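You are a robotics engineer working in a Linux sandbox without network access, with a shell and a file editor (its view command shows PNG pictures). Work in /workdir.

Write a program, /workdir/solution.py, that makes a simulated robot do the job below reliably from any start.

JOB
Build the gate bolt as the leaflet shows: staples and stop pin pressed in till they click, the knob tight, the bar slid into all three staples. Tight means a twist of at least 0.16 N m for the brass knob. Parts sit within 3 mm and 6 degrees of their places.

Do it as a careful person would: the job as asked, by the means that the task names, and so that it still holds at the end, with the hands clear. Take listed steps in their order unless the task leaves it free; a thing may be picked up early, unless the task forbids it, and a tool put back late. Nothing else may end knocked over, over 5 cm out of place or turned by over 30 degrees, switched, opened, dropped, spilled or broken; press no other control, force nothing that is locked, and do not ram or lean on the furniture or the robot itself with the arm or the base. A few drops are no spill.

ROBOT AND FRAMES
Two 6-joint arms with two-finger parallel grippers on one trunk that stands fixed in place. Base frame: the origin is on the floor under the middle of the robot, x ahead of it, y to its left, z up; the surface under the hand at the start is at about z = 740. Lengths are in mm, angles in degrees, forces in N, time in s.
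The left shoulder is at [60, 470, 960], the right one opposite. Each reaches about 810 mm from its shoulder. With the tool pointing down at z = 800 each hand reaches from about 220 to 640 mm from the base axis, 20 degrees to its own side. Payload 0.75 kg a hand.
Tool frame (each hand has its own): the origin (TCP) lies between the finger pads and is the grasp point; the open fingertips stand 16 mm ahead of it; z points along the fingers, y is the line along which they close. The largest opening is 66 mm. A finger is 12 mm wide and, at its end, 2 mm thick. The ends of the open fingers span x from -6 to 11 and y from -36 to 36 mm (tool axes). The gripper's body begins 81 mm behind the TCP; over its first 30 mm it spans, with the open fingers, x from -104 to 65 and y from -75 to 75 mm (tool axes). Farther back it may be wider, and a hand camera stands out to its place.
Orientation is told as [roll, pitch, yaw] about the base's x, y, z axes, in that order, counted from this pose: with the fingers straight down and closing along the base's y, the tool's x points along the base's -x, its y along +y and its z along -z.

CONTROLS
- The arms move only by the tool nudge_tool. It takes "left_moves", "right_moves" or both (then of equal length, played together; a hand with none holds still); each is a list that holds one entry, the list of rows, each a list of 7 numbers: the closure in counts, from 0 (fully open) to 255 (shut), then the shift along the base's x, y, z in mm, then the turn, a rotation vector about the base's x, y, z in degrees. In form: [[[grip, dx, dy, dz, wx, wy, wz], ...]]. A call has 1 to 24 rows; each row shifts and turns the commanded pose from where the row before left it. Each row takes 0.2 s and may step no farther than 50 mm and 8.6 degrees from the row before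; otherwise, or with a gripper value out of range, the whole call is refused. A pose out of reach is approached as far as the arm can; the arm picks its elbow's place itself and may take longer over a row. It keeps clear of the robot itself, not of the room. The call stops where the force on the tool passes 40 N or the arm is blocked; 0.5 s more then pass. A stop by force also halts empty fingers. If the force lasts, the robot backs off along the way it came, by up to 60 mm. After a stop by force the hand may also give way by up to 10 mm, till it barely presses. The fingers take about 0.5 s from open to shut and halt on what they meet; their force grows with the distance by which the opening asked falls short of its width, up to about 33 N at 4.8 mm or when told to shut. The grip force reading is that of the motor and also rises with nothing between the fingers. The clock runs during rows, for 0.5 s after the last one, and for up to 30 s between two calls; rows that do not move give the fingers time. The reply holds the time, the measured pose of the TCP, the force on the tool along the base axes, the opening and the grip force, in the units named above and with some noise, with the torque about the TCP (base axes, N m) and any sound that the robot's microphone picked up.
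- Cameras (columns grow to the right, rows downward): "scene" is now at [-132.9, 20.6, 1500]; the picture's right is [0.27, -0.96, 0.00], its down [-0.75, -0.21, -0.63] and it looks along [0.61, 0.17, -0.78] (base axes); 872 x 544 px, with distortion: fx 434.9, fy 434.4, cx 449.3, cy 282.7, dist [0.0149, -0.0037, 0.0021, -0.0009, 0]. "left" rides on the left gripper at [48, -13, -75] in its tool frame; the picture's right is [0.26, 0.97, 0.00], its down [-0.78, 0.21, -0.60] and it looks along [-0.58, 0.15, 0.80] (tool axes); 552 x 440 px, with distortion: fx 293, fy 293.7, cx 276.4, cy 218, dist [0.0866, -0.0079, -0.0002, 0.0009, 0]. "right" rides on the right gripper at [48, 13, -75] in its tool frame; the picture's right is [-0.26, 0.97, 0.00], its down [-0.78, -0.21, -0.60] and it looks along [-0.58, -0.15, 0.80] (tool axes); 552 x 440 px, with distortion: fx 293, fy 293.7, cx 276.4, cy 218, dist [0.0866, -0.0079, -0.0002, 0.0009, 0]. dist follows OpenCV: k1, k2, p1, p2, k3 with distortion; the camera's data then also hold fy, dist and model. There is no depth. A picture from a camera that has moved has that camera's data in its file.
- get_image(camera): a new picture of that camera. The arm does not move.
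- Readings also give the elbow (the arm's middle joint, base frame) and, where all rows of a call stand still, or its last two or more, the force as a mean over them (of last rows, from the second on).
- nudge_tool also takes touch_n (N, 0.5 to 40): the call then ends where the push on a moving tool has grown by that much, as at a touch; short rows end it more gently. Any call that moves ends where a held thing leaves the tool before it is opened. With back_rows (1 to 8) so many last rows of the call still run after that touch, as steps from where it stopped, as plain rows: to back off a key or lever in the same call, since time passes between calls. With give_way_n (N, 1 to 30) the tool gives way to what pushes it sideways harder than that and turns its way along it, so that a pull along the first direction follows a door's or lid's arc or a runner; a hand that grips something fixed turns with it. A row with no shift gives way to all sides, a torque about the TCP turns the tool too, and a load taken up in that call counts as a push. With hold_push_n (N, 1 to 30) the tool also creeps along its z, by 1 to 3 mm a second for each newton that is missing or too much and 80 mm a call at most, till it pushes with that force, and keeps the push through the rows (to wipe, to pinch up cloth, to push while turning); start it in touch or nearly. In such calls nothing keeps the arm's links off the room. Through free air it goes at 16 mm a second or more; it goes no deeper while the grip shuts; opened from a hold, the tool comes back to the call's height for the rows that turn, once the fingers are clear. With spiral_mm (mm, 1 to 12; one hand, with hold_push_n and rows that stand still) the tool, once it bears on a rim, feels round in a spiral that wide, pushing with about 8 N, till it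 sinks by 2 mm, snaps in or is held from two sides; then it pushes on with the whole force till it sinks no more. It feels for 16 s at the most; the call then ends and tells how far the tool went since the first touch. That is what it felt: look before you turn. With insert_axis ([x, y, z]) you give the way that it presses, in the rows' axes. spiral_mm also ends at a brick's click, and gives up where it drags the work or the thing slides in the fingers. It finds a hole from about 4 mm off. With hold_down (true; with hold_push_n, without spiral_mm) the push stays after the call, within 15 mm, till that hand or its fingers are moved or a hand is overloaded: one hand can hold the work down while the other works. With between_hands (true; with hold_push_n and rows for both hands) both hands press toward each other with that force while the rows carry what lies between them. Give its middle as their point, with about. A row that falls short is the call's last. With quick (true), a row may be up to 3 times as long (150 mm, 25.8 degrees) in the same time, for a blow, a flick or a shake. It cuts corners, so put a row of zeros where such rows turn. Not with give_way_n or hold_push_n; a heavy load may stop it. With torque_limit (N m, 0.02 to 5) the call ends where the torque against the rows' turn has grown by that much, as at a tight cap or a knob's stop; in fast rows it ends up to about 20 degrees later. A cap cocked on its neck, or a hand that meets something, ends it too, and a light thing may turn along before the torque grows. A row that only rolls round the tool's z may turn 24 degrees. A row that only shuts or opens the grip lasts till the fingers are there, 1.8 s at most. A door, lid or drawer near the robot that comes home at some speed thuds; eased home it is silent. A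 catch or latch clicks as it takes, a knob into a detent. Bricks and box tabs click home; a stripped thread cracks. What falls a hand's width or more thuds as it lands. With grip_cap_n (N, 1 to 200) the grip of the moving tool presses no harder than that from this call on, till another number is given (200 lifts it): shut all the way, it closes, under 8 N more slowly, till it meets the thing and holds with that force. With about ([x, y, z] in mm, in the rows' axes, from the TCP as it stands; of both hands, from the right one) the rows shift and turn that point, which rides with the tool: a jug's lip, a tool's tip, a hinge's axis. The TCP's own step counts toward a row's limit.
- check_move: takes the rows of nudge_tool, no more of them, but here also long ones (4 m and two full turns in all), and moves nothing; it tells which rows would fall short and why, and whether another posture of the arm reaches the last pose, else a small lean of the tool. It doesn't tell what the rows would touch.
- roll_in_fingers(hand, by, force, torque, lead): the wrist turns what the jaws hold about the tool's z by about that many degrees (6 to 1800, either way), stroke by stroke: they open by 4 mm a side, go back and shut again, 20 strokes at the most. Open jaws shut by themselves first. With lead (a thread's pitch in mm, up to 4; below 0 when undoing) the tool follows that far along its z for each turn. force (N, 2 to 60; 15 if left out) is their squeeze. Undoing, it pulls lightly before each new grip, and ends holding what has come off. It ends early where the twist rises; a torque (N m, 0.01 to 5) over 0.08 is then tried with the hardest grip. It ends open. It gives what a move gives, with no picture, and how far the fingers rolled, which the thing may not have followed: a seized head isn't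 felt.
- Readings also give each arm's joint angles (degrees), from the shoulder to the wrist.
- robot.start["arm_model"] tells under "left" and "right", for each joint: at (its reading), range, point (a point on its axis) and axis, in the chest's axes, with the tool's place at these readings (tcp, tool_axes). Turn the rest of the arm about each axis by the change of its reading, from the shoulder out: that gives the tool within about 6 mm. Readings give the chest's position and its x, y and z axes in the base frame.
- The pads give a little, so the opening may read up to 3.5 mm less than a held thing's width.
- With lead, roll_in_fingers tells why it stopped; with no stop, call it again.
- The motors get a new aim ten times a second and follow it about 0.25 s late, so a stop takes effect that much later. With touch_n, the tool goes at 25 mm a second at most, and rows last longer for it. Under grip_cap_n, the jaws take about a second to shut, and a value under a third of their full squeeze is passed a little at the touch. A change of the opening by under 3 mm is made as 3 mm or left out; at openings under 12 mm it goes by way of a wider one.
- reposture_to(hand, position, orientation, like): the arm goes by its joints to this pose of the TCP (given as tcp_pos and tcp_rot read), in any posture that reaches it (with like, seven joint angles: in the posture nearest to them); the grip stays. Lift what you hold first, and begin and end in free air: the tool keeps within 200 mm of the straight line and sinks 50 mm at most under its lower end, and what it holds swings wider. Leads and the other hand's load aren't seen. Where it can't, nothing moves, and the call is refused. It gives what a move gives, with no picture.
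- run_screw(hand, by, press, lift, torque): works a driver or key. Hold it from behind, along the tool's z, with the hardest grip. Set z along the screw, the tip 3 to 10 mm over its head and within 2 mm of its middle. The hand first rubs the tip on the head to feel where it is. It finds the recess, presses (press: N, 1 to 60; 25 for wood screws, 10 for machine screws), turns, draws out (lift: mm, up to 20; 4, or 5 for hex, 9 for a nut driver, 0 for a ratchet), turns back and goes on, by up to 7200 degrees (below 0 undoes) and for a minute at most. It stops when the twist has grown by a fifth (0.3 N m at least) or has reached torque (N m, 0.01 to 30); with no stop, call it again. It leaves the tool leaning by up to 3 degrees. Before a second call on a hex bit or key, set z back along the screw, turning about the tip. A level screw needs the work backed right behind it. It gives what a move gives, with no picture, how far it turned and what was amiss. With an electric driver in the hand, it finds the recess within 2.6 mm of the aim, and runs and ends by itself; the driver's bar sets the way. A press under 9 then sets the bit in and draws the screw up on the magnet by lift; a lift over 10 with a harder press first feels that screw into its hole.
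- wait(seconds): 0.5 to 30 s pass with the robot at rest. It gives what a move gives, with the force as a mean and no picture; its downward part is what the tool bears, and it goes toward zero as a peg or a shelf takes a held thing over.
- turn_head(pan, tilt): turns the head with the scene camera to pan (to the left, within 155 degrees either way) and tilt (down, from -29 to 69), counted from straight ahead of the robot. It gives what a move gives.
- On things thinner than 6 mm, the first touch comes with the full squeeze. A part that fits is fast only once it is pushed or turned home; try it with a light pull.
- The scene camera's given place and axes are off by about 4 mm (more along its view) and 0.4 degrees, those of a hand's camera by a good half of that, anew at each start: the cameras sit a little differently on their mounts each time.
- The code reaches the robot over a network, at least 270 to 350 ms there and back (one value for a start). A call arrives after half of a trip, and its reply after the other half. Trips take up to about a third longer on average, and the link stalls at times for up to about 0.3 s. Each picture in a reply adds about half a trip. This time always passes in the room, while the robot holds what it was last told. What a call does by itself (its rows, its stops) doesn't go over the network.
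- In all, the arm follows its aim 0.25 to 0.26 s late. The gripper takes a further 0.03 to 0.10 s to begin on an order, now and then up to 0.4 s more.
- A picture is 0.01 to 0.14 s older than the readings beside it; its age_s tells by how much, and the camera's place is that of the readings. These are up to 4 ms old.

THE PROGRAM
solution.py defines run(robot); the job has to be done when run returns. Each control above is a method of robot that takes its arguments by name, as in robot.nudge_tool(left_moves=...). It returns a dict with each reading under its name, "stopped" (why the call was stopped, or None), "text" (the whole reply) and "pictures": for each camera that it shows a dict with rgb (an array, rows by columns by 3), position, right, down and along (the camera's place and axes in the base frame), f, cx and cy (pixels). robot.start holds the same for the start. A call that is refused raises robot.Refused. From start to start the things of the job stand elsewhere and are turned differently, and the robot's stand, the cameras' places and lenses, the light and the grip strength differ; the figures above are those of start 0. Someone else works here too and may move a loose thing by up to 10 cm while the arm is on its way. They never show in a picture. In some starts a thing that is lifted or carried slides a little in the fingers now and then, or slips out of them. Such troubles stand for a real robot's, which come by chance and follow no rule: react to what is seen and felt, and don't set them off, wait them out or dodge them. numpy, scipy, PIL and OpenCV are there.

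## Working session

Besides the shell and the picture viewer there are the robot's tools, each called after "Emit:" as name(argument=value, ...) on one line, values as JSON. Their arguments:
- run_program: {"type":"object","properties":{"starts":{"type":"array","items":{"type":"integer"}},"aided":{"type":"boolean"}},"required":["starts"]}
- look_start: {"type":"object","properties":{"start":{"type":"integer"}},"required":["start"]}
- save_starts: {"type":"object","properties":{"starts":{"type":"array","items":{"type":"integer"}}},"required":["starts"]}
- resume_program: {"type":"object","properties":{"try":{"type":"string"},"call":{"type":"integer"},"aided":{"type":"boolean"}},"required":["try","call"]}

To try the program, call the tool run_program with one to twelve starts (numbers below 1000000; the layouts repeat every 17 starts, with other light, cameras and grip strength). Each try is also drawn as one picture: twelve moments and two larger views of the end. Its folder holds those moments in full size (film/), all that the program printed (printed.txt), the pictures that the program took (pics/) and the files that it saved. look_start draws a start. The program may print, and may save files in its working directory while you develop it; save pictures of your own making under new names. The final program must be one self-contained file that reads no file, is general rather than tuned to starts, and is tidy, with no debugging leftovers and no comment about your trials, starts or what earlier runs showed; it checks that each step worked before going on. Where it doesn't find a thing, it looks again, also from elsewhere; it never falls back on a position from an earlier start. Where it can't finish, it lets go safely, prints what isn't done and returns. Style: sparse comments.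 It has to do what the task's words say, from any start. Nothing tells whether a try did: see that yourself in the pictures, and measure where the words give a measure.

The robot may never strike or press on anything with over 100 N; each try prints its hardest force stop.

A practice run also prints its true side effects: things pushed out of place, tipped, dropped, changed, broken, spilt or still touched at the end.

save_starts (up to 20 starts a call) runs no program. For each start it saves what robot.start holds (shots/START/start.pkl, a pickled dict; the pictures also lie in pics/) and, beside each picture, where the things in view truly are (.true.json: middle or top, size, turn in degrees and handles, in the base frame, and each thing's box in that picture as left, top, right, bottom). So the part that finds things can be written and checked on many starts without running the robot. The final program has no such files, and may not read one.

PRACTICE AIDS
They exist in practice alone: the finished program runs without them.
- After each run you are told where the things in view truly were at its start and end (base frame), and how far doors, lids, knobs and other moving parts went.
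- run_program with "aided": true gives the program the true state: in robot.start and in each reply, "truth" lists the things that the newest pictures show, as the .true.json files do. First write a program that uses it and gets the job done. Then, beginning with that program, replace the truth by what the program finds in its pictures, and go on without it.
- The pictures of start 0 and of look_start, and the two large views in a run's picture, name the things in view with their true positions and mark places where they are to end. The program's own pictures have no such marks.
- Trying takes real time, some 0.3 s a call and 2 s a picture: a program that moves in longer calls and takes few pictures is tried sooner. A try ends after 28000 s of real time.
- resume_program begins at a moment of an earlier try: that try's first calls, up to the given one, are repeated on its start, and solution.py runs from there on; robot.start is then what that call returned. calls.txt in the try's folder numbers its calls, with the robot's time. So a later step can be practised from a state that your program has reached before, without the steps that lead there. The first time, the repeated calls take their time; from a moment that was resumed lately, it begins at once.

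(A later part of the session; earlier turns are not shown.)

```bash
cd /workdir && cat src/j_job.py
```

```text
def plain_grips(part):
    """Grips from above on a part as it happens to lie, and how to set it down so that it falls onto its usual side."""
    X, found = apply(part.pose, part.corners), []
    for axis, askew in itertools.product(part.pose[:3, :3].T, (0, 20, -20)):
        across = rot(askew * EZ) @ np.r_[axis[:2], 0] / (norm(axis[:2]) + 1e-9)
        width = np.ptp(X @ across)
        if norm(axis[:2]) > 0.6 and width < 50:
            point = np.r_[part.centre[:2], max(part.centre[2] - 2, X[:, 2].max() - 11)]
            found += [grip._replace(pose=inv(part.pose) @ grip.pose)
                      for grip in grips(point, -EZ, across, width, LEANS, (6, 3.5), 0.4 - width / 250 - abs(askew) / 200, 3)]
    up = part.lying[:3, :3] @ part.pose[2, :3]
    tilt, axis = angle(up, EZ), np.cross(up, EZ)
    landing = pose(r=axis / (norm(axis) + 1e-9) * min(tilt, max(tilt - 42, 15))) @ part.lying if tilt < 120 else turn(x=180)
    return found, shift(z=1 - apply(landing, part.corners)[:, 2].min()) @ landing


class Handling(Survey):
    """One arm builds. The other only brings things within its reach."""

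    def __init__(self, robot):
        super().__init__(robot)
        self.shunned = collections.deque(maxlen=4)

    @contextlib.contextmanager
    def trying(self, M):
        """A pose at which something goes wrong is shunned for a while."""
        self.shunned.append(M)
        yield
        self.shunned.pop()

    def leeway(self, M, opening, part=None):
        """How much room the hand has at a pose and on its way down to it. Zero is the least that will do."""
        if any(max(gap(M, other)) < 6 for other in self.shunned):
            return -10
        things = self.besides(part)
        tips = clearance(spread([shift(z=z) @ M for z in (2, 12)], finger_points(opening)), things, table=False)
        return min(3 * (tips - 1.5), clearance(spread([M, shift(z=30) @ M], BODY), things) - 7)

    def see_hold(self, arm, view):
        """Measures how the part sits in the fingers. They keep it centred, but it can slide and swing between them."""
        M, tips = view.tool @ arm.hold, view.tool @ pose(TIP)
        A = adjoint(pose(tips[:3, 3] - M[:3, 3], tips[:3, :3]))
        swings, doubt = ((0,), [1.5, 0.4, 1.5, 1, 3, 1]) if arm.part.name in LEANING else ((0, 8, -8, 16, -16), [2.5, 0.4, 2.5, 1, 8, 1])
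        fits = [fit([view], arm.part.shape, M, A @ np.diag(doubt) ** 2 @ A.T, NEAR, tips @ turn(y=swing) @ inv(tips) @ M) for swing in swings]
        found = max(fits, key=lambda found: found.score - 0.005 * gap(found.pose, M)[1])
        if found.score < 0.3:
            raise Trouble(f'the {arm.part.name} has slid in the fingers')
        arm.hold = inv(view.tool) @ found.pose

    def reach_down(self, arm, G):
        arm.settle(shift(z=14) @ G, 1.5, 3)
        if arm.creep(shift(z=1) @ G, step=4.5) > 1.5:
            raise Trouble('something is in the way of the fingers')
        arm.settle(G, 1.0, 0.8)

    def pick(self, arm, part, grip, landing):
        self.use(arm).open_to(grip.opening)
        arm.travel(shift(z=38) @ part.pose @ grip.pose, self.things)
        with self.trying(part.pose @ grip.pose):
            self.confirm(arm.look(), part)
            G = part.pose @ grip.pose
            self.reach_down(arm, G)
            off = untwist(pose(-TIP) @ inv(arm.tool) @ G @ pose(TIP)) * [1, 0, 1, 0, 1, 0]
            arm.open_to(0)
            if not max(grip.width - 4.5 if landing is part.lying else 0, EMPTY) < arm.opening < grip.width + 2:
                raise Trouble(f'the grip on the {part.name} failed')
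        arm.part, arm.hold = part, pose(TIP) @ twist(off) @ pose(-TIP) @ inv(grip.pose)
        arm.taken = grip, landing
        self.things.remove(part)
        if part.name == 'bar':
            self.unthread(arm)
        arm.rise(35)

    def unthread(self, arm):
        """Draws the held bar back until no staple is over it."""
        X = apply(inv(self.board.pose) @ arm.tool @ arm.hold, arm.part.skin)
        if (abs(X - (STAPLE_X[0], 0, 11)) < (14, 10, 10)).all(1).any():
            way = -self.board.pose[:3, 0]
            level = shift(z=self.board.pose[2, 3] + 13 - apply(arm.tool, arm.hold[:3, 3])[2]) @ arm.tool
            arm.creep(pose(way * (X[:, 0].max() - STAPLE_X[0] + 13)) @ level, TIP, 5, way)

    def release(self, arm, by=9):
        part, arm.part = arm.part, None
        part.pose = arm.tool @ arm.hold
        self.things.append(part)
        arm.open_to(arm.opening + by)

    def put_down(self, arm, place, by=9):
        part, G = arm.part, place @ arm.taken[1] @ inv(arm.hold)
        arm.travel(shift(z=25) @ G, self.things)
        arm.settle(shift(z=5) @ G, 2, 2)
        arm.creep(G)
        self.release(arm, by)
        part.pose = place @ part.lying
        if arm.taken[1] is not part.lying:
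            arm.rise(0, 22)
        arm.rise(35)

    def seatings(self, part, seats):
        """The pairs of grip and seat with which the builder can put a part in, each with its merit."""
        arm, found = self.builder, []
        for grip, seat in itertools.product(part.mount, seats):
            G = shift(z=4) @ self.board.pose @ seat @ grip.pose
            ease = min(arm.ease(G, shift(z=30) @ G), 18)
            if ease > 0:
                found.append((min(ease, self.leeway(G, grip.width + 8, part)), grip, seat))
        return [option for option in found if option[0] > 0]

    def plan_mount(self, part, seatings):
        """The seating whose grip also takes the part from where it lies."""
        return best_of(seatings, lambda o: o[1].weight * min(o[0], self.builder.ease(part.pose @ o[1].pose) - 2),
                       lambda o: o[1].weight * self.leeway(part.pose @ o[1].pose, o[1].opening, part))

    def takes(self, part):
        """The ways to take a part with either arm: their merit, the arm, the grip and the pose in which to set it down."""
        plain, landing = plain_grips(part)
        options = [(grip, part.lying) for grip in part.carry] + [(grip, landing) for grip in plain]
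        found = []
        for arm, (grip, landing) in itertools.product(self.arms, options):
            ease = min(arm.ease(part.pose @ grip.pose), 16)
            if ease > 0:
                found.append((min(ease, self.leeway(part.pose @ grip.pose, grip.opening, part)), arm, grip, landing))
        return sorted((take for take in found if take[0] > 0), key=lambda take: -take[0] * take[2].weight)[:16]

    def plan_move(self, part, takes, ready=(), keep_free=()):
        """One of the takes and a free place on the table, if `ready` grips are given a place where the builder can use one."""
        others = self.besides(part)
        near = lambda arm, x, y: abs(x + 1j * y - flat(shoulder(arm.hand))) < 720
        places = [pose((x, y, TABLE), (0, 0, yaw)) for x in range(295, 600, 22) for y in range(-594, 595, 22)
                  if any(near(take[1], x, y) for take in takes) and (near(self.builder, x, y) or not ready) for yaw in range(0, 360, 30)]
        usable = lambda M: [(self.builder.ease(M @ grip.pose) - 4, grip) for grip in ready]
        places = [(M, max([min(ease, 16) for ease, _ in usable(M @ part.lying)], default=16)) for M in places]
        places = [place for place in places if place[1] > 0]

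        @functools.cache
        def room(k):
            M = places[k][0] @ part.lying
            X = apply(M, part.skin)
            free = min(clearance(X, [*others, *keep_free], table=False) - 12, X[:, 0].min() - 270)
            if free <= 0 or not ready:
                return free
            return min(free, max(self.leeway(M @ grip.pose, grip.opening, part) for ease, grip in usable(M) if ease > 0))

        def weight(grip, k):
            return grip.weight / (1 + gap(places[k][0], part.pose)[0] / 2000)

        def bound(option):
            (merit, arm, grip, landing), k = option
            return weight(grip, k) * min(merit, places[k][1], arm.ease(places[k][0] @ landing @ grip.pose))

        def exact(option):
            (_, _, grip, landing), k = option
            return room(k) if room(k) <= 0 else weight(grip, k) * min(room(k), self.leeway(places[k][0] @ landing @ grip.pose, grip.width + 9, part))

        choice = best_of(itertools.product(takes, range(len(places))), bound, exact)
        return choice and (*choice[0][1:], places[choice[1]][0])

    def move(self, part, ready, keep_free=()):
        """Lays a part where it suits the `ready` grips, or else nearer to the builder, or else just off the ground to keep free."""
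        takes = self.takes(part)
        if not takes:
            self.drag(part)
            return True
        plan = self.plan_move(part, takes, ready, keep_free)
        if not plan and all(take[1] is not self.builder for take in takes):
            plan = self.plan_move(part, takes, part.carry[:20:2], keep_free)
        if not plan and keep_free:
            plan = self.plan_move(part, takes, (), keep_free)
        if plan:
            arm, grip, landing, place = plan
            self.pick(arm, part, grip, landing)
            self.put_down(arm, place)
        return bool(plan)

    def plan_touch(self, arm, top, part=None, way=(0, 0, 0)):
        """A pose with the shut fingers on a point, from which they can go a way, as upright as the arm and the room allow."""
        options = [(grasp(top - rot(across * tilt) @ np.cross(EZ, across) * 4 * np.sign(tilt), rot(across * tilt) @ -EZ, across), 1 - abs(tilt) / 50)
                   for across in (rot(a * EZ) @ EX for a in range(0, 360, 30)) for tilt in (0, 8, -8, 16, -16, 24, -24, 32, -32)]
        choice = best_of([option for option in options if arm.ease(option[0], pose(way) @ option[0]) > 0],
                         lambda o: o[1] * min(arm.ease(o[0]), 18) / (1 + norm(arm.solve(o[0]) - arm.q) / 2000),
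                         lambda o: o[1] * self.leeway(shift(z=5) @ o[0], 0, part))
        return choice and choice[0]

    def drag(self, part):
        """Draws a part that no grip can take into the open, under the shut fingers."""
        arm, X = self.nearer_arm(part.centre), apply(part.pose, part.skin)
        near = X[norm((X - part.centre)[:, :2], axis=1) < 25]
        top = np.r_[part.centre[:2], near[:, 2].max()]
        room = lambda X: min(clearance(X, self.besides(part), table=False), X[:, 0].min() - 250, 30)
        way = max((rot(a * EZ) @ EX * 40 for a in range(0, 360, 20)), key=lambda way: 2 * room(X + way / 4) + room(near + way) + room(X + way))
        G = self.plan_touch(arm, top, part, way)
        if G is None:
            raise Trouble(f'the fingers find no hold on the {part.name}')
        point = apply(inv(G), top)
        self.use(arm).open_to(0)
        arm.travel(shift(z=30) @ G, self.things)
        arm.settle(shift(z=8) @ G, 1, 2, point)
        arm.creep(shift(z=-3) @ G, point)
        arm.send([arm.aim + q - arm.q + arm.lean(-9 * EZ, point) for q in [arm.q] + arm.line(pose(way) @ arm.tool, 3)], still=2)
        part.pose = pose(0.45 * way) @ part.pose
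        arm.rise(35)

    def turn_over(self, bar):
        """No grip can turn a bar that lies on its bore far enough, so it is tipped off the side of the board or the rack."""
        def bound(option):
            (merit, arm, grip, landing), place, below = option
            G = place @ landing @ grip.pose
            return grip.weight * min(merit, arm.ease(G, pose(below.mean(0) - place[:3, 3]) @ G))

        def exact(option):
            (_, _, grip, landing), place, below = option
            room = min(clearance(below, self.besides(bar), table=False), below[:, 0].min() - 260)
            return grip.weight * min(room, self.leeway(place @ landing @ grip.pose, 50, bar))

        edges = [support.pose @ turn(z=side) @ shift(x, *support.hi[0, 1:]) for support in self.named('board') + self.named('rack')
                 for side in (0, 180) for x in (0, 25, -25)]
        choice = best_of([(take, edge @ shift(y=5) @ turn(z=yaw), apply(edge, lattice(-100, 100, 15, 55, -15, -14)))
                          for take in self.takes(bar) for edge in edges for yaw in (0, 180)], bound, exact)
        if choice:
            (_, arm, grip, landing), place, below = choice
            self.pick(arm, bar, grip, landing)
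            self.put_down(arm, place, 32)
            bar.pose = pose(((below.mean(0) + place[:3, 3]) / 2 * [1, 1, 0] + TABLE * EZ), place[:3, :3]) @ bar.lying
        return bool(choice)

    def make_room(self, part):
        """Takes another part away from where both arms reach."""
        inside = [other for other in self.besides(part) if other.carry and MIDWAY.distance(apply(other.pose, other.skin)) < 10]
        for other in sorted(inside, key=lambda other: norm(other.centre - MIDWAY.centre)):
            self.locate(other)
            if self.takes(other) and self.move(other, other.mount[:2], [MIDWAY]):
                return
        raise Trouble(f'there is no room for the {part.name}')

    def seat_of(self, part, seats):
        """The seat in which a part stands, perhaps not yet all the way down."""
        for seat in seats:
            off = untwist(inv(self.board.pose @ seat) @ part.pose)
            upright = norm(off[3:]) < (4 if part.name in LEANING else 14)
            if upright and norm(off[:2]) < 3 and off[2] < (2.5 if part.name in LEANING else 9):
                return seat

    def fetch(self, part, seats, done):
        """Takes a part in the builder's hand, if need be after laying it elsewhere. Returns the seat that suits the grip,
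        or nothing if the part turns out to be in one of the places in `done`."""
        seatings = sorted(self.seatings(part, seats), key=lambda option: -option[0] * option[1].weight)
        if not seatings:
            raise Trouble(f'the place of the {part.name} is out of reach')
        for _ in range(8):
            self.locate(part)
            if self.seat_of(part, done) is not None:
                return None
            plan = self.plan_mount(part, seatings)
            if plan:
                self.pick(self.builder, part, plan[1], part.lying)
                return plan[2]
            if part.name == 'bar' and part.pose[2, 2] < -0.9 and self.turn_over(part):
                continue
            if not self.move(part, list({id(grip): grip for _, grip, _ in seatings}.values())[:3]):
                self.make_room(part)
        raise Trouble(f'there is no good grip on the {part.name}')

    def let_go(self, arm):
        """Leaves a hand empty and clear of the things: what it still holds is laid on the table."""
        arm.send([], still=3)
        part = arm.part
        if part and arm.opening > EMPTY:
            arm.rise(30)
            part.pose = arm.tool @ arm.hold
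            plan = self.plan_move(part, [(16, arm, *arm.taken)])
            if not plan:
                raise Trouble(f'there is no room to lay the {part.name} down')
            self.put_down(arm, plan[3])
        elif part:
            part.pose, arm.part = pose((*(arm.tool @ arm.hold)[:2, 3], TABLE)) @ part.lying, None
            self.lost.append(part)
        if arm.tip[2] < TABLE + 85:
            if arm.opening > EMPTY:
                arm.open_to(arm.opening + 9)
            arm.rise(45)
```

```bash
cd /workdir && cat src/k_board.py src/l_build.py
```

```text
# Places along the board's axis where the builder works, and how far from its shoulder they may be:
# with the board across its line of sight, and with the board in that line.
STATIONS = np.array([(-10, 575, 620), (102, 575, 620), (2, 560, 560), (-163, 570, 620), (-180, 600, 630), (PIN_X, 610, 610),
                     (-55, 535, 690), (35, 535, 690), (102, 535, 690)], float)
EDGE = np.unique(lattice(-150, 150, -58, 58, 0, 1, 15)[:, :2], axis=0) @ (1, 1j)
EDGE = EDGE[(abs(EDGE.real) == 150) | (abs(EDGE.imag) == 58)]
PEGS = np.array([x + 1j * y for x in (PEG_X[0], PEG_X[-1]) for y in (-PEG_Y, PEG_Y)])
PASSAGE = np.array([300 - 60j, 300, 300 + 60j, 350 - 50j, 350, 350 + 50j, 410])
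DRAG_RADIUS = 125.0
Pull = collections.namedtuple('Pull', 'hand peg way track')


def footprint(thing):
    """A function that gives the distances of points from the rectangle that a thing covers."""
    (x, y), size, yaw = cv2.minAreaRect(apply(thing.pose, thing.corners)[:, :2].astype(np.float32))

    def distance(z):
        z = (z - complex(x, y)) * np.exp(-1j * yaw * RAD)
        return np.hypot(np.maximum(abs(z.real) - size[0] / 2, 0), np.maximum(abs(z.imag) - size[1] / 2, 0))
    return distance


def shortfall(hand, centre, axis, leaflet):
    """By how much the board's place misses what an arm needs to do the whole job. Below zero, there is that much to spare."""
    z = centre[:, None] + axis[:, None] * STATIONS[:, 0] - flat(shoulder(hand))
    along = abs((z / axis[:, None]).real) / abs(z)
    far = abs(z) - STATIONS[:, 1] - (STATIONS[:, 2] - STATIONS[:, 1]) * along ** np.where(STATIONS[:, 2] < 690, 2, 1)
    room = np.array([25, 95, 140, 95]) - leaflet(centre[:, None] + axis[:, None] * np.array([-260, -170, 0, 110]))
    return np.c_[far, 340 - abs(z), 300 * (along[:, -3:] - 0.85), room].max(1)


def plan_pulls(hand, board, things):
    """The cheapest series of pulls on the pegs that brings the board to an arm: its cost, the pulls and the parts in their way."""
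    others = [thing for thing in things if thing is not board and thing is not ROBOT]
    prints = [footprint(thing) for thing in others]
    leaflet = prints[[thing.name for thing in others].index('leaflet')]
    centre, axis = np.array([flat(board.pose[:, 3])]), np.array([flat(board.pose[:, 0])])
    if shortfall(hand, centre, axis, leaflet)[0] < 0:
        return 0, [], []
    margins = [min(16, distance(centre + axis * EDGE).min() - 1.5) for distance in prints]
    fixed = np.array([not thing.carry for thing in others])
    beam, best = [(0, centre[0], axis[0], np.zeros(len(others), bool), [])], None
    for _ in range(4):
        moves = [(node, puller, peg, way) for node in beam for puller in SIDE for peg in PEGS for way in np.exp(2j * np.pi * np.arange(16) / 16)
                 if abs(node[1] + node[2] * peg - flat(shoulder(puller))) < 665]
        if not moves:
            break
        cost, centre, axis, met = (np.array([move[0][k] for move in moves]) for k in range(4))
        base, peg, way = np.array([(flat(shoulder(puller)), peg, 12 * way) for _, puller, peg, way in moves]).T
        alive, track, nodes = np.ones(len(moves), bool), [], []
        for n in range(1, 19):
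            lever = axis * peg
            axis = axis * np.exp(1j * (lever.conj() * way).imag / (DRAG_RADIUS ** 2 + abs(lever) ** 2))
            centre = centre + lever + way - axis * peg
            track.append((centre, axis))
            edge = centre[:, None] + axis[:, None] * EDGE
            met = met | np.array([distance(edge).min(1) < max(margin, 0.5) for distance, margin in zip(prints, margins)]).T
            alive &= ~met[:, fixed].any(1) & (edge.real.min(1) > 262) & (abs(centre + axis * peg - base) < 665)
            total, short = cost + 1 + n / 25 + 0.7 * met.sum(1), shortfall(hand, centre, axis, leaflet) + 14
            z = (PASSAGE - centre[:, None]) / axis[:, None]
            barred = ((abs(z.real) < 185) & (abs(z.imag) < 93)).mean(1)
            rank = total + np.maximum(short, 0) / 20 + np.maximum(short, -20) / 40 + 3 * barred ** 2
            nodes += [(rank[k], short[k], n, k, total[k] - 0.7 * met[k].sum(), centre[k], axis[k], met[k]) for k in np.flatnonzero(alive)]
        beam, seen = [], set()
        for rank, short, n, k, spent, c, a, hit in sorted(nodes, key=lambda node: node[0]):
            cell = (round(c.real / 35), round(c.imag / 35), round(np.angle(a) / 0.2))
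            if (short < 0 and (not best or rank < best[0])) or (cell not in seen and len(beam) < 30):
                node, puller, grabbed, towards = moves[k]
                pulls = node[4] + [Pull(puller, grabbed, 12 * n * towards, [(cs[k], axes[k]) for cs, axes in track[:n]])]
                if short < 0 and (not best or rank < best[0]):
                    best = rank, pulls, [thing for thing, h in zip(others, hit) if h]
                beam.append((spent, c, a, hit, pulls))
                seen.add(cell)
        if best and best[0] < min(node[0] for node in beam) + 1:
            break
    return best


class Staging(Handling):
    """Brings the board within the builder's reach."""

    def board_at(self, centre, axis):
        return self.board.at(pose((centre.real, centre.imag, TABLE), (0, 0, np.angle(axis) / RAD)) @ self.board.lying)

    def choose_builder(self):
        def cost(arm):
            plan = plan_pulls(arm.hand, self.board, self.things)
            far = [part for part in self.things if part.carry and abs(flat(part.centre - shoulder(arm.hand))) > 600]
            return (plan[0] if plan else 100) + sum(1.8 if part.name in LEANING else 0.5 for part in far)
        self.builder = min(self.arms, key=cost)

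    def pull(self, pull):
        arm, way = self.arms[pull.hand == 'right'], shift(pull.way.real, pull.way.imag)
        peg = lambda: apply(self.board.pose, (pull.peg.real, pull.peg.imag, 1.5))
        outward = heading(peg() + way[:3, 3] / 2 - shoulder(arm.hand))
        options = [grip for yaw in (90, 60, 120) for grip in grips(peg(), -EZ, rot((outward + yaw) * EZ) @ EX, 6, LEANS, (8,), rise=4.9)]
        grip = best_of(options, lambda grip: grip.weight * min(arm.ease(grip.pose, way @ grip.pose), 14),
                       lambda grip: grip.weight * (6 + min(self.leeway(M, grip.opening, self.board) for M in (grip.pose, way @ grip.pose))))
        if grip is None:
            raise Trouble('the board is out of reach')
        G = inv(self.board.pose) @ grip.pose
        self.use(arm).open_to(grip.opening)
        arm.travel(shift(z=38) @ grip.pose, self.things)
        with self.trying(grip.pose):
            self.see_board(arm.look())
            G = self.board.pose @ G
            self.reach_down(arm, G)
            arm.open_to(0)
            if not EMPTY < arm.opening < 8:
                raise Trouble('the grip on the peg failed')
        self.board.mark = None
        try:
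            arm.glide(G, way @ G, 25)
        finally:
            done = min(gap(arm.tool, G)[0] / abs(pull.way), 1)
            self.board.pose = self.board_at(*pull.track[round(done * (len(pull.track) - 1))]).pose
        arm.open_to(grip.opening)
        arm.rise(40)
        self.find_board(arm)

    def bring_board(self):
        for _ in range(12):
            plan = plan_pulls(self.builder.hand, self.board, self.things)
            if not plan:
                break
            _, pulls, in_the_way = plan
            if not pulls:
                return self.calibrate(self.builder, [self.board], 4)
            lane = [self.board_at(*state) for pull in pulls for state in pull.track[::-3]]
            for part in in_the_way:
                self.locate(part)
                if not self.move(part, part.mount[:2], lane):
                    raise Trouble(f'there is no room for the {part.name}')
            if not in_the_way:
                self.pull(pulls[0])
        raise Trouble('the board cannot be brought within reach')


TWIST = 0.28


class Job(Staging):
    def __init__(self, robot):
        super().__init__(robot)
        self.todo, self.built, self.troubled = list(self.steps()), {}, False

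    def over(self, seat, height):
        return shift(z=height) @ self.board.pose @ seat @ inv(self.builder.hold)

    def sight(self):
        arm = self.builder
        view = arm.look()
        self.see_hold(arm, view)
        self.see_board(view.without(placed(arm.part.shape, view.tool @ arm.hold), 4))

    def insert(self, seat, touch, enough, deep):
        """Lowers the held part into its seat. The heights are above the seat: first contact, safe to let go, lowest aim.
        The camera judges depth least well, so further tries go nearer and farther."""
        arm = self.builder
        arm.travel(self.over(seat, touch + 28), self.things)
        for offset in (0, 1.6, -1.6, 0, 3.2, -3.2):
            arm.settle(self.over(seat, touch + 10), 2, 3)
            self.sight()
            if min(arm.ease(self.over(seat, enough)), self.leeway(self.over(seat, enough), arm.opening)) < -5:
                raise Trouble(f'the {arm.part.name} has swung too far in the fingers')
            point = apply(arm.hold, (0, 0, arm.part.lo[:, 2].min()))
            ray = (apply(arm.tool, point) - apply(arm.tool, MOUNT[arm.hand][:3, 3])) * [1, 1, 0]
            aside = pose(offset * ray / norm(ray))
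            arm.settle(aside @ self.over(seat, touch + 3), 0.7, 1.5, point)
            if deep + arm.creep(aside @ self.over(seat, deep), point) < enough:
                return
            arm.rise(10)
        raise Trouble(f'the {arm.part.name} does not go in')

    def build_in(self, part, seat):
        """Counts a part as belonging to the board from now on."""
        self.things.remove(part)
        self.built[seat[0, 3], part.name] = part, seat
        self.reshape_board()

    def reshape_board(self):
        self.board.reshape(BOARD + [piece for part, seat in self.built.values() for piece in placed(part.shape, seat)])

    def put_in(self, part, seats, heights):
        seat = self.fetch(part, seats, seats)
        if seat is None:
            return self.seat_of(part, seats)
        self.insert(seat, *heights)
        self.release(self.builder)
        self.builder.rise(25, 15)
        return seat

    def lay_plate(self, name, x):
        part = self.named(name)[0]
        seat = self.put_in(part, [shift(x) @ turn(z=yaw) for yaw in (0, 180)], (8.6, 1.5, 0))
        self.locate(part)
        if self.seat_of(part, [seat, seat @ turn(z=180)]) is None:
            raise Trouble(f'the {name} does not lie on its pegs')
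        self.build_in(part, seat)

    def stand_in(self, name, seats, heights):
        effort = lambda part: (norm(part.centre - shoulder(self.builder.hand)) + 300 * (not self.plan_mount(part, self.seatings(part, seats)))
                               - 1000 * (self.seat_of(part, seats) is not None))
        part = min(self.named(name), key=effort)
        self.build_in(part, self.put_in(part, seats, heights))

    def fit_staple(self, x):
        if (x, 'staple') not in self.built:
            self.stand_in('staple', [shift(x, 0, 5) @ turn(z=yaw) for yaw in (0, 180)], (16, 12, 7))
        self.press_home('staple', x)

    def fit_pin(self):
        if (PIN_X, 'pin') not in self.built:
            self.stand_in('pin', [shift(PIN_X) @ turn(z=yaw) for yaw in range(0, 360, 15)], (14, 9.5, 5))
        self.press_home('pin', PIN_X)

    def press(self, spot, hardest):
        """Presses with the shut fingers on a spot of the board until something clicks.
        Returns how high above the spot they then are, and whether it did click."""
        arm, top = self.builder, apply(self.board.pose, spot)
        G = self.plan_touch(arm, top)
        if G is None:
            raise Trouble('there is no room to press')
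        point, relative = apply(inv(G), top), inv(self.board.pose) @ G
        self.shunned.append(shift(z=5) @ G)
        self.use(arm).open_to(0)
        arm.travel(shift(z=40) @ G, self.things)
        self.see_board(arm.look())
        G = self.board.pose @ relative
        arm.settle(shift(z=12) @ G, 1.0, 2, point)
        arm.creep(shift(z=1.5) @ G, point)
        free, before = arm.bias, len(self.sounds)
        for force in range(7, hardest + 1, 6):
            aim = arm.trim(shift(z=-arm.miss(G, point)[2]) @ G, point, np.array([2, 2, 1, 3, 3, 3])) + arm.lean(-force * EZ, point)
            if arm.send([(arm.aim + aim) / 2, aim], still=4) or self.sounds[before:] or arm.miss(G, point)[2] > 4:
                break
        above = -arm.miss(G, point)[2]
        arm.relax(free)
        arm.rise(30)
        return above, any('snap' in sound or 'click' in sound for sound in self.sounds[before:])

    def press_home(self, name, x, tries=3):
        """A part that does not click may be home already; then its height tells."""
        part, seat = self.built[x, name]
        for n in range(4):
            above, clicked = self.press(apply(seat, (0, 0, part.hi[:, 2].max())), 37 if name == 'pin' else 25 + 3 * n)
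            if clicked or (n + 1 >= tries and -3 < above < 1.2):
                return
        if above < 0:
            self.lost.append(part.at(self.board.pose @ self.built.pop((x, name))[1]))
            self.reshape_board()
        raise Trouble(f'the {name} does not click home')

    def start_bar(self):
        """Guides the bar through the first staple, its nose down on the plate, until the plate can bear it."""
        arm, bar = self.builder, self.named('bar')[0]
        at = lambda x, height, y=0: self.over(shift(x, y, 11) @ turn(y=2), height)
        if self.fetch(bar, [shift(-163, 0, 11)], [shift(x, 0, 11) for x in range(-140, 50, 3)]) is None:
            return
        arm.travel(at(-163, 40), self.things)
        arm.settle(at(-163, 16), 1.5, 2.5)
        self.sight()
        nose, way = apply(arm.hold, (87, 0, 0)), self.board.pose[:3, 0]
        arm.settle(at(-163, 6), 0.8, 1.0, nose)
        for y in (0, 0, 0.8, -0.8, 1.6, -1.6):
            arm.settle(at(-161, 2.6, y), 0.7, 0.7, nose)
            if arm.creep(at(-136, 2.6, y), nose, 2.5, way) < 6:
                break
        else:
            arm.settle(at(-165, 3), 1.5, 1.5, nose)
            raise Trouble('the bar does not enter the staple')
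        try:
            for x, height in ((-116, 1.8), (-98, 1.2), (-80, 0.8)):
                arm.creep(at(x, height, y), TIP, 5, way)
        finally:
            self.release(arm)
        arm.rise(40)
        self.see_bar(bar, BORE)

    def see_bar(self, bar, feature):
        """Measures by its bore or its knob how far the bar is slid in."""
        x, views = (inv(self.board.pose) @ bar.pose)[0, 3], []
        for _ in range(2):
            views.append(self.view_of(self.builder, apply(bar.pose, (BORE_X, 0, 6)), unlike=views))
        self.see_board(*[view.without(placed(BAR + feature, bar.pose), 3) for view in views])
        B = self.board.pose
        A = adjoint(pose(r=B[:3, :3]))
        doubt = A @ np.diag([4, 0.8, 0.1, 0.1, 0.1, 0.1]) ** 2 @ A.T
        found = max((fit(views, feature, B @ shift(x + d, 0, 11), doubt, (7, 5, 3, 2)) for d in (0, 5, -5, 10, -10)), key=lambda f: f.score)
        if found.score < 0.45:
            raise Trouble('the bar is not where it was put')
        bar.pose = found.pose
        return (inv(B) @ bar.pose)[0, 3]

    def slide(self, bar, stroke):
        """Pushes the bar at one end with the shut fingers, so that it finds its own way through the staples."""
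        arm, way = self.builder, self.board.pose[:3, 0] * np.sign(stroke)
        end = apply(bar.pose, (-95 * np.sign(stroke), 0, -1.5))
        options = []
        for sign, tilt in itertools.product((1, -1), range(-16, 33, 8)):
            across = np.cross(EZ, way)
            G = grasp(end, rot(-across * tilt) @ -EZ, across * sign)
            lead = ((apply(G, PUSHER) - end) @ way).max()
            options.append((pose(-way * (lead + 5)) @ G, 1 - abs(tilt - 10) / 60))
        ends = lambda G: (G, pose(way * (abs(stroke) + 5)) @ G)
        choice = best_of(options, lambda o: o[1] * min(arm.ease(*ends(o[0])), 14),
                         lambda o: o[1] * (8 + min(self.leeway(G, 0, bar) for G in ends(o[0]))))
        if choice is None:
            raise Trouble('the bar is out of reach')
        G = choice[0]
        arm.open_to(0)
        arm.travel(shift(z=30) @ G, self.things)
        with self.trying(G):
            self.reach_down(arm, G)
        free = arm.bias
        bar.pose = pose(way * (arm.shove(G, way, abs(stroke) + 5) - 5)) @ bar.pose
        arm.bias = free
        arm.follow(arm.line(pose(-5 * way) @ arm.tool))
        arm.rise(30)

    def slide_home(self, feature):
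        bar, extra, last = self.named('bar')[0], 0, 0
        for n in range(7):
            stroke = BAR_X - self.see_bar(bar, feature)
            if abs(stroke) < 1.2 + 0.15 * n:
                return
            extra, last = min(extra + abs(stroke) / 2, 2) if stroke * last > 0 else 0, stroke
            self.slide(bar, stroke + extra * np.sign(stroke))
        raise Trouble('the bar does not slide home')

    def bore(self):
        return inv(self.board.pose) @ self.named('bar')[0].pose @ shift(BORE_X, 0, 6)

    def set_knob(self):
        knob = self.named('knob')[0]
        self.put_in(knob, [self.bore() @ turn(z=yaw) for yaw in range(0, 360, 15)], (7, 6.3, 3))
        if self.see_knob(knob) > 8.5:
            raise Trouble('the knob is not in the bore')

    def see_knob(self, knob):
        """Measures how high the knob stands in the bore."""
        seat, views = self.board.pose @ self.bore(), []
        for _ in range(2):
            views.append(self.view_of(self.builder, apply(seat, (0, 0, 20)), unlike=views))
        found = max((fit(views, KNOB, seat @ shift(z=z), [2.5, 2.5, 3, 3, 3, 0.1]) for z in (0, 5)), key=lambda found: found.score)
        off = untwist(inv(seat) @ found.pose)
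        if found.score < 0.5 or norm(off[:2]) > 6 or norm(off[3:5]) > 12:
            raise Trouble('the knob does not stand in the bore')
        knob.pose = found.pose
        return off[2]

    def twist_reading(self):
        return self.builder.reply[self.builder.hand + '_moment'][2]

    def tighten(self):
        """Screws the knob in from above, a wrist's turn at a time."""
        arm, knob, frictions = self.builder, self.named('knob')[0], []
        spin, middle = SIDE[arm.hand] * np.eye(6)[5], np.zeros(3)
        seat = (self.board.pose @ self.bore())[2, 3]
        for _ in range(14):
            G = pose(apply(knob.pose, (0, 0, 10)) + TIP[2] * EZ, DOWN[:3, :3])
            if arm.ease(G @ turn(z=-arm.solve(G) @ spin)) < 0:
                raise Trouble('the knob is out of reach')
            G = G @ turn(z=-158 - arm.solve(G) @ spin)
            arm.open_to(44)
            if norm(arm.miss(G, middle)[:3]) > 8:
                arm.travel(shift(z=30) @ G, self.things)
            else:
                arm.follow(arm.sweep(arm.q - (158 + arm.q @ spin) * spin))
            arm.settle(G, 0.7, 1.2, middle)
            arm.send([arm.aim + 3 * spin], still=3)
            frictions.append(self.twist_reading())
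            arm.open_to(0)
            if not 21 < arm.opening < 29:
                raise Trouble('the grip on the knob failed')
            arm.send([arm.aim + arm.lean(-4 * EZ)])
            start, twist_ = arm.q @ spin, self.turn_knob(spin, np.median(frictions))
            knob.pose = shift(z=max(seat - knob.pose[2, 3], (start - arm.q @ spin) / 360)) @ knob.pose
            if twist_ > 0.19:
                break
        else:
            raise Trouble('the knob does not get tight')
        arm.open_to(44)
        arm.rise(40)
        if self.see_knob(knob) > 2.5:
            raise Trouble('the knob is stuck above the bar')

    def turn_knob(self, spin, friction):
        """One stroke, in small steps once the knob resists. Returns the greatest twist that it bore."""
        arm, peak, small = self.builder, 0, 0
        while arm.aim @ spin < 155 and peak < TWIST:
            if small:
                arm.send([arm.aim + spin], still=4)
                small -= 1
                peak = max(peak, self.twist_reading() - friction)
            else:
                stopped = arm.send([arm.aim + a * spin for a in np.arange(4, min(80, 160 - arm.aim @ spin), 4)], torque_limit=0.1)
                small = 18 * bool(stopped or self.twist_reading() - friction > 0.11)
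            if arm.opening < 21:
                raise Trouble('the knob has left the fingers')
            if small == 1 and peak > 0.19:
                break
        return peak

    def attempt(self, step, *args):
        for _ in range(10):
            try:
                if self.troubled:
                    self.recover()
                return step(*args)
            except (Trouble, self.robot.Refused) as trouble:
                print(f'Trying again, as {trouble}.')
                self.troubled = True
        raise Trouble('it went wrong too often')

    def recover(self):
        for arm in self.arms:
            self.let_go(arm)
        if self.surveyed:
            self.review()
            self.seek()
        self.troubled = False

    def steps(self):
        yield 'find the board', self.survey
        yield 'find the parts', self.seek
        yield 'choose an arm', self.choose_builder
        yield 'bring the board within reach', self.bring_board
        yield 'lay the back plate on its pegs', self.lay_plate, 'back plate', -10
        yield 'lay the keeper plate on its pegs', self.lay_plate, 'keeper plate', 102
        for n, x in enumerate(STAPLE_X, 1):
            yield f'press staple {n} in', self.fit_staple, x
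        yield 'start the bar', self.start_bar
        yield 'slide the bar in', self.slide_home, BORE
        yield 'set the knob', self.set_knob
        yield 'tighten the knob', self.tighten
        yield 'bring the bar back to its place', self.slide_home, placed(KNOB, shift(BORE_X, 0, 6))
        yield 'press the stop pin in', self.fit_pin

    def build(self):
        while self.todo:
            self.attempt(*self.todo[0][1:])
            self.todo.pop(0)
            if any('pop' in sound for sound in self.sounds):
                self.todo[:0] = [(f'press the {name} home again', self.press_home, name, x, 1) for x, name in self.built if name in SMALL]
            self.sounds.clear()
            self.shunned.clear()

    def withdraw(self):
        for arm in self.arms:
            try:
                self.let_go(arm)
                self.park(arm)
            except (Trouble, self.robot.Refused) as trouble:
                print(f'The {arm.hand} hand is not parked, as {trouble}.')


def run(robot):
    job = Job(robot)
    try:
        job.build()
        print('The gate bolt is built.')
    except Trouble as trouble:
        print(f'Giving up, as {trouble}. Not done:', ', '.join(step[0] for step in job.todo) + '.')
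    finally:
        job.withdraw()
```

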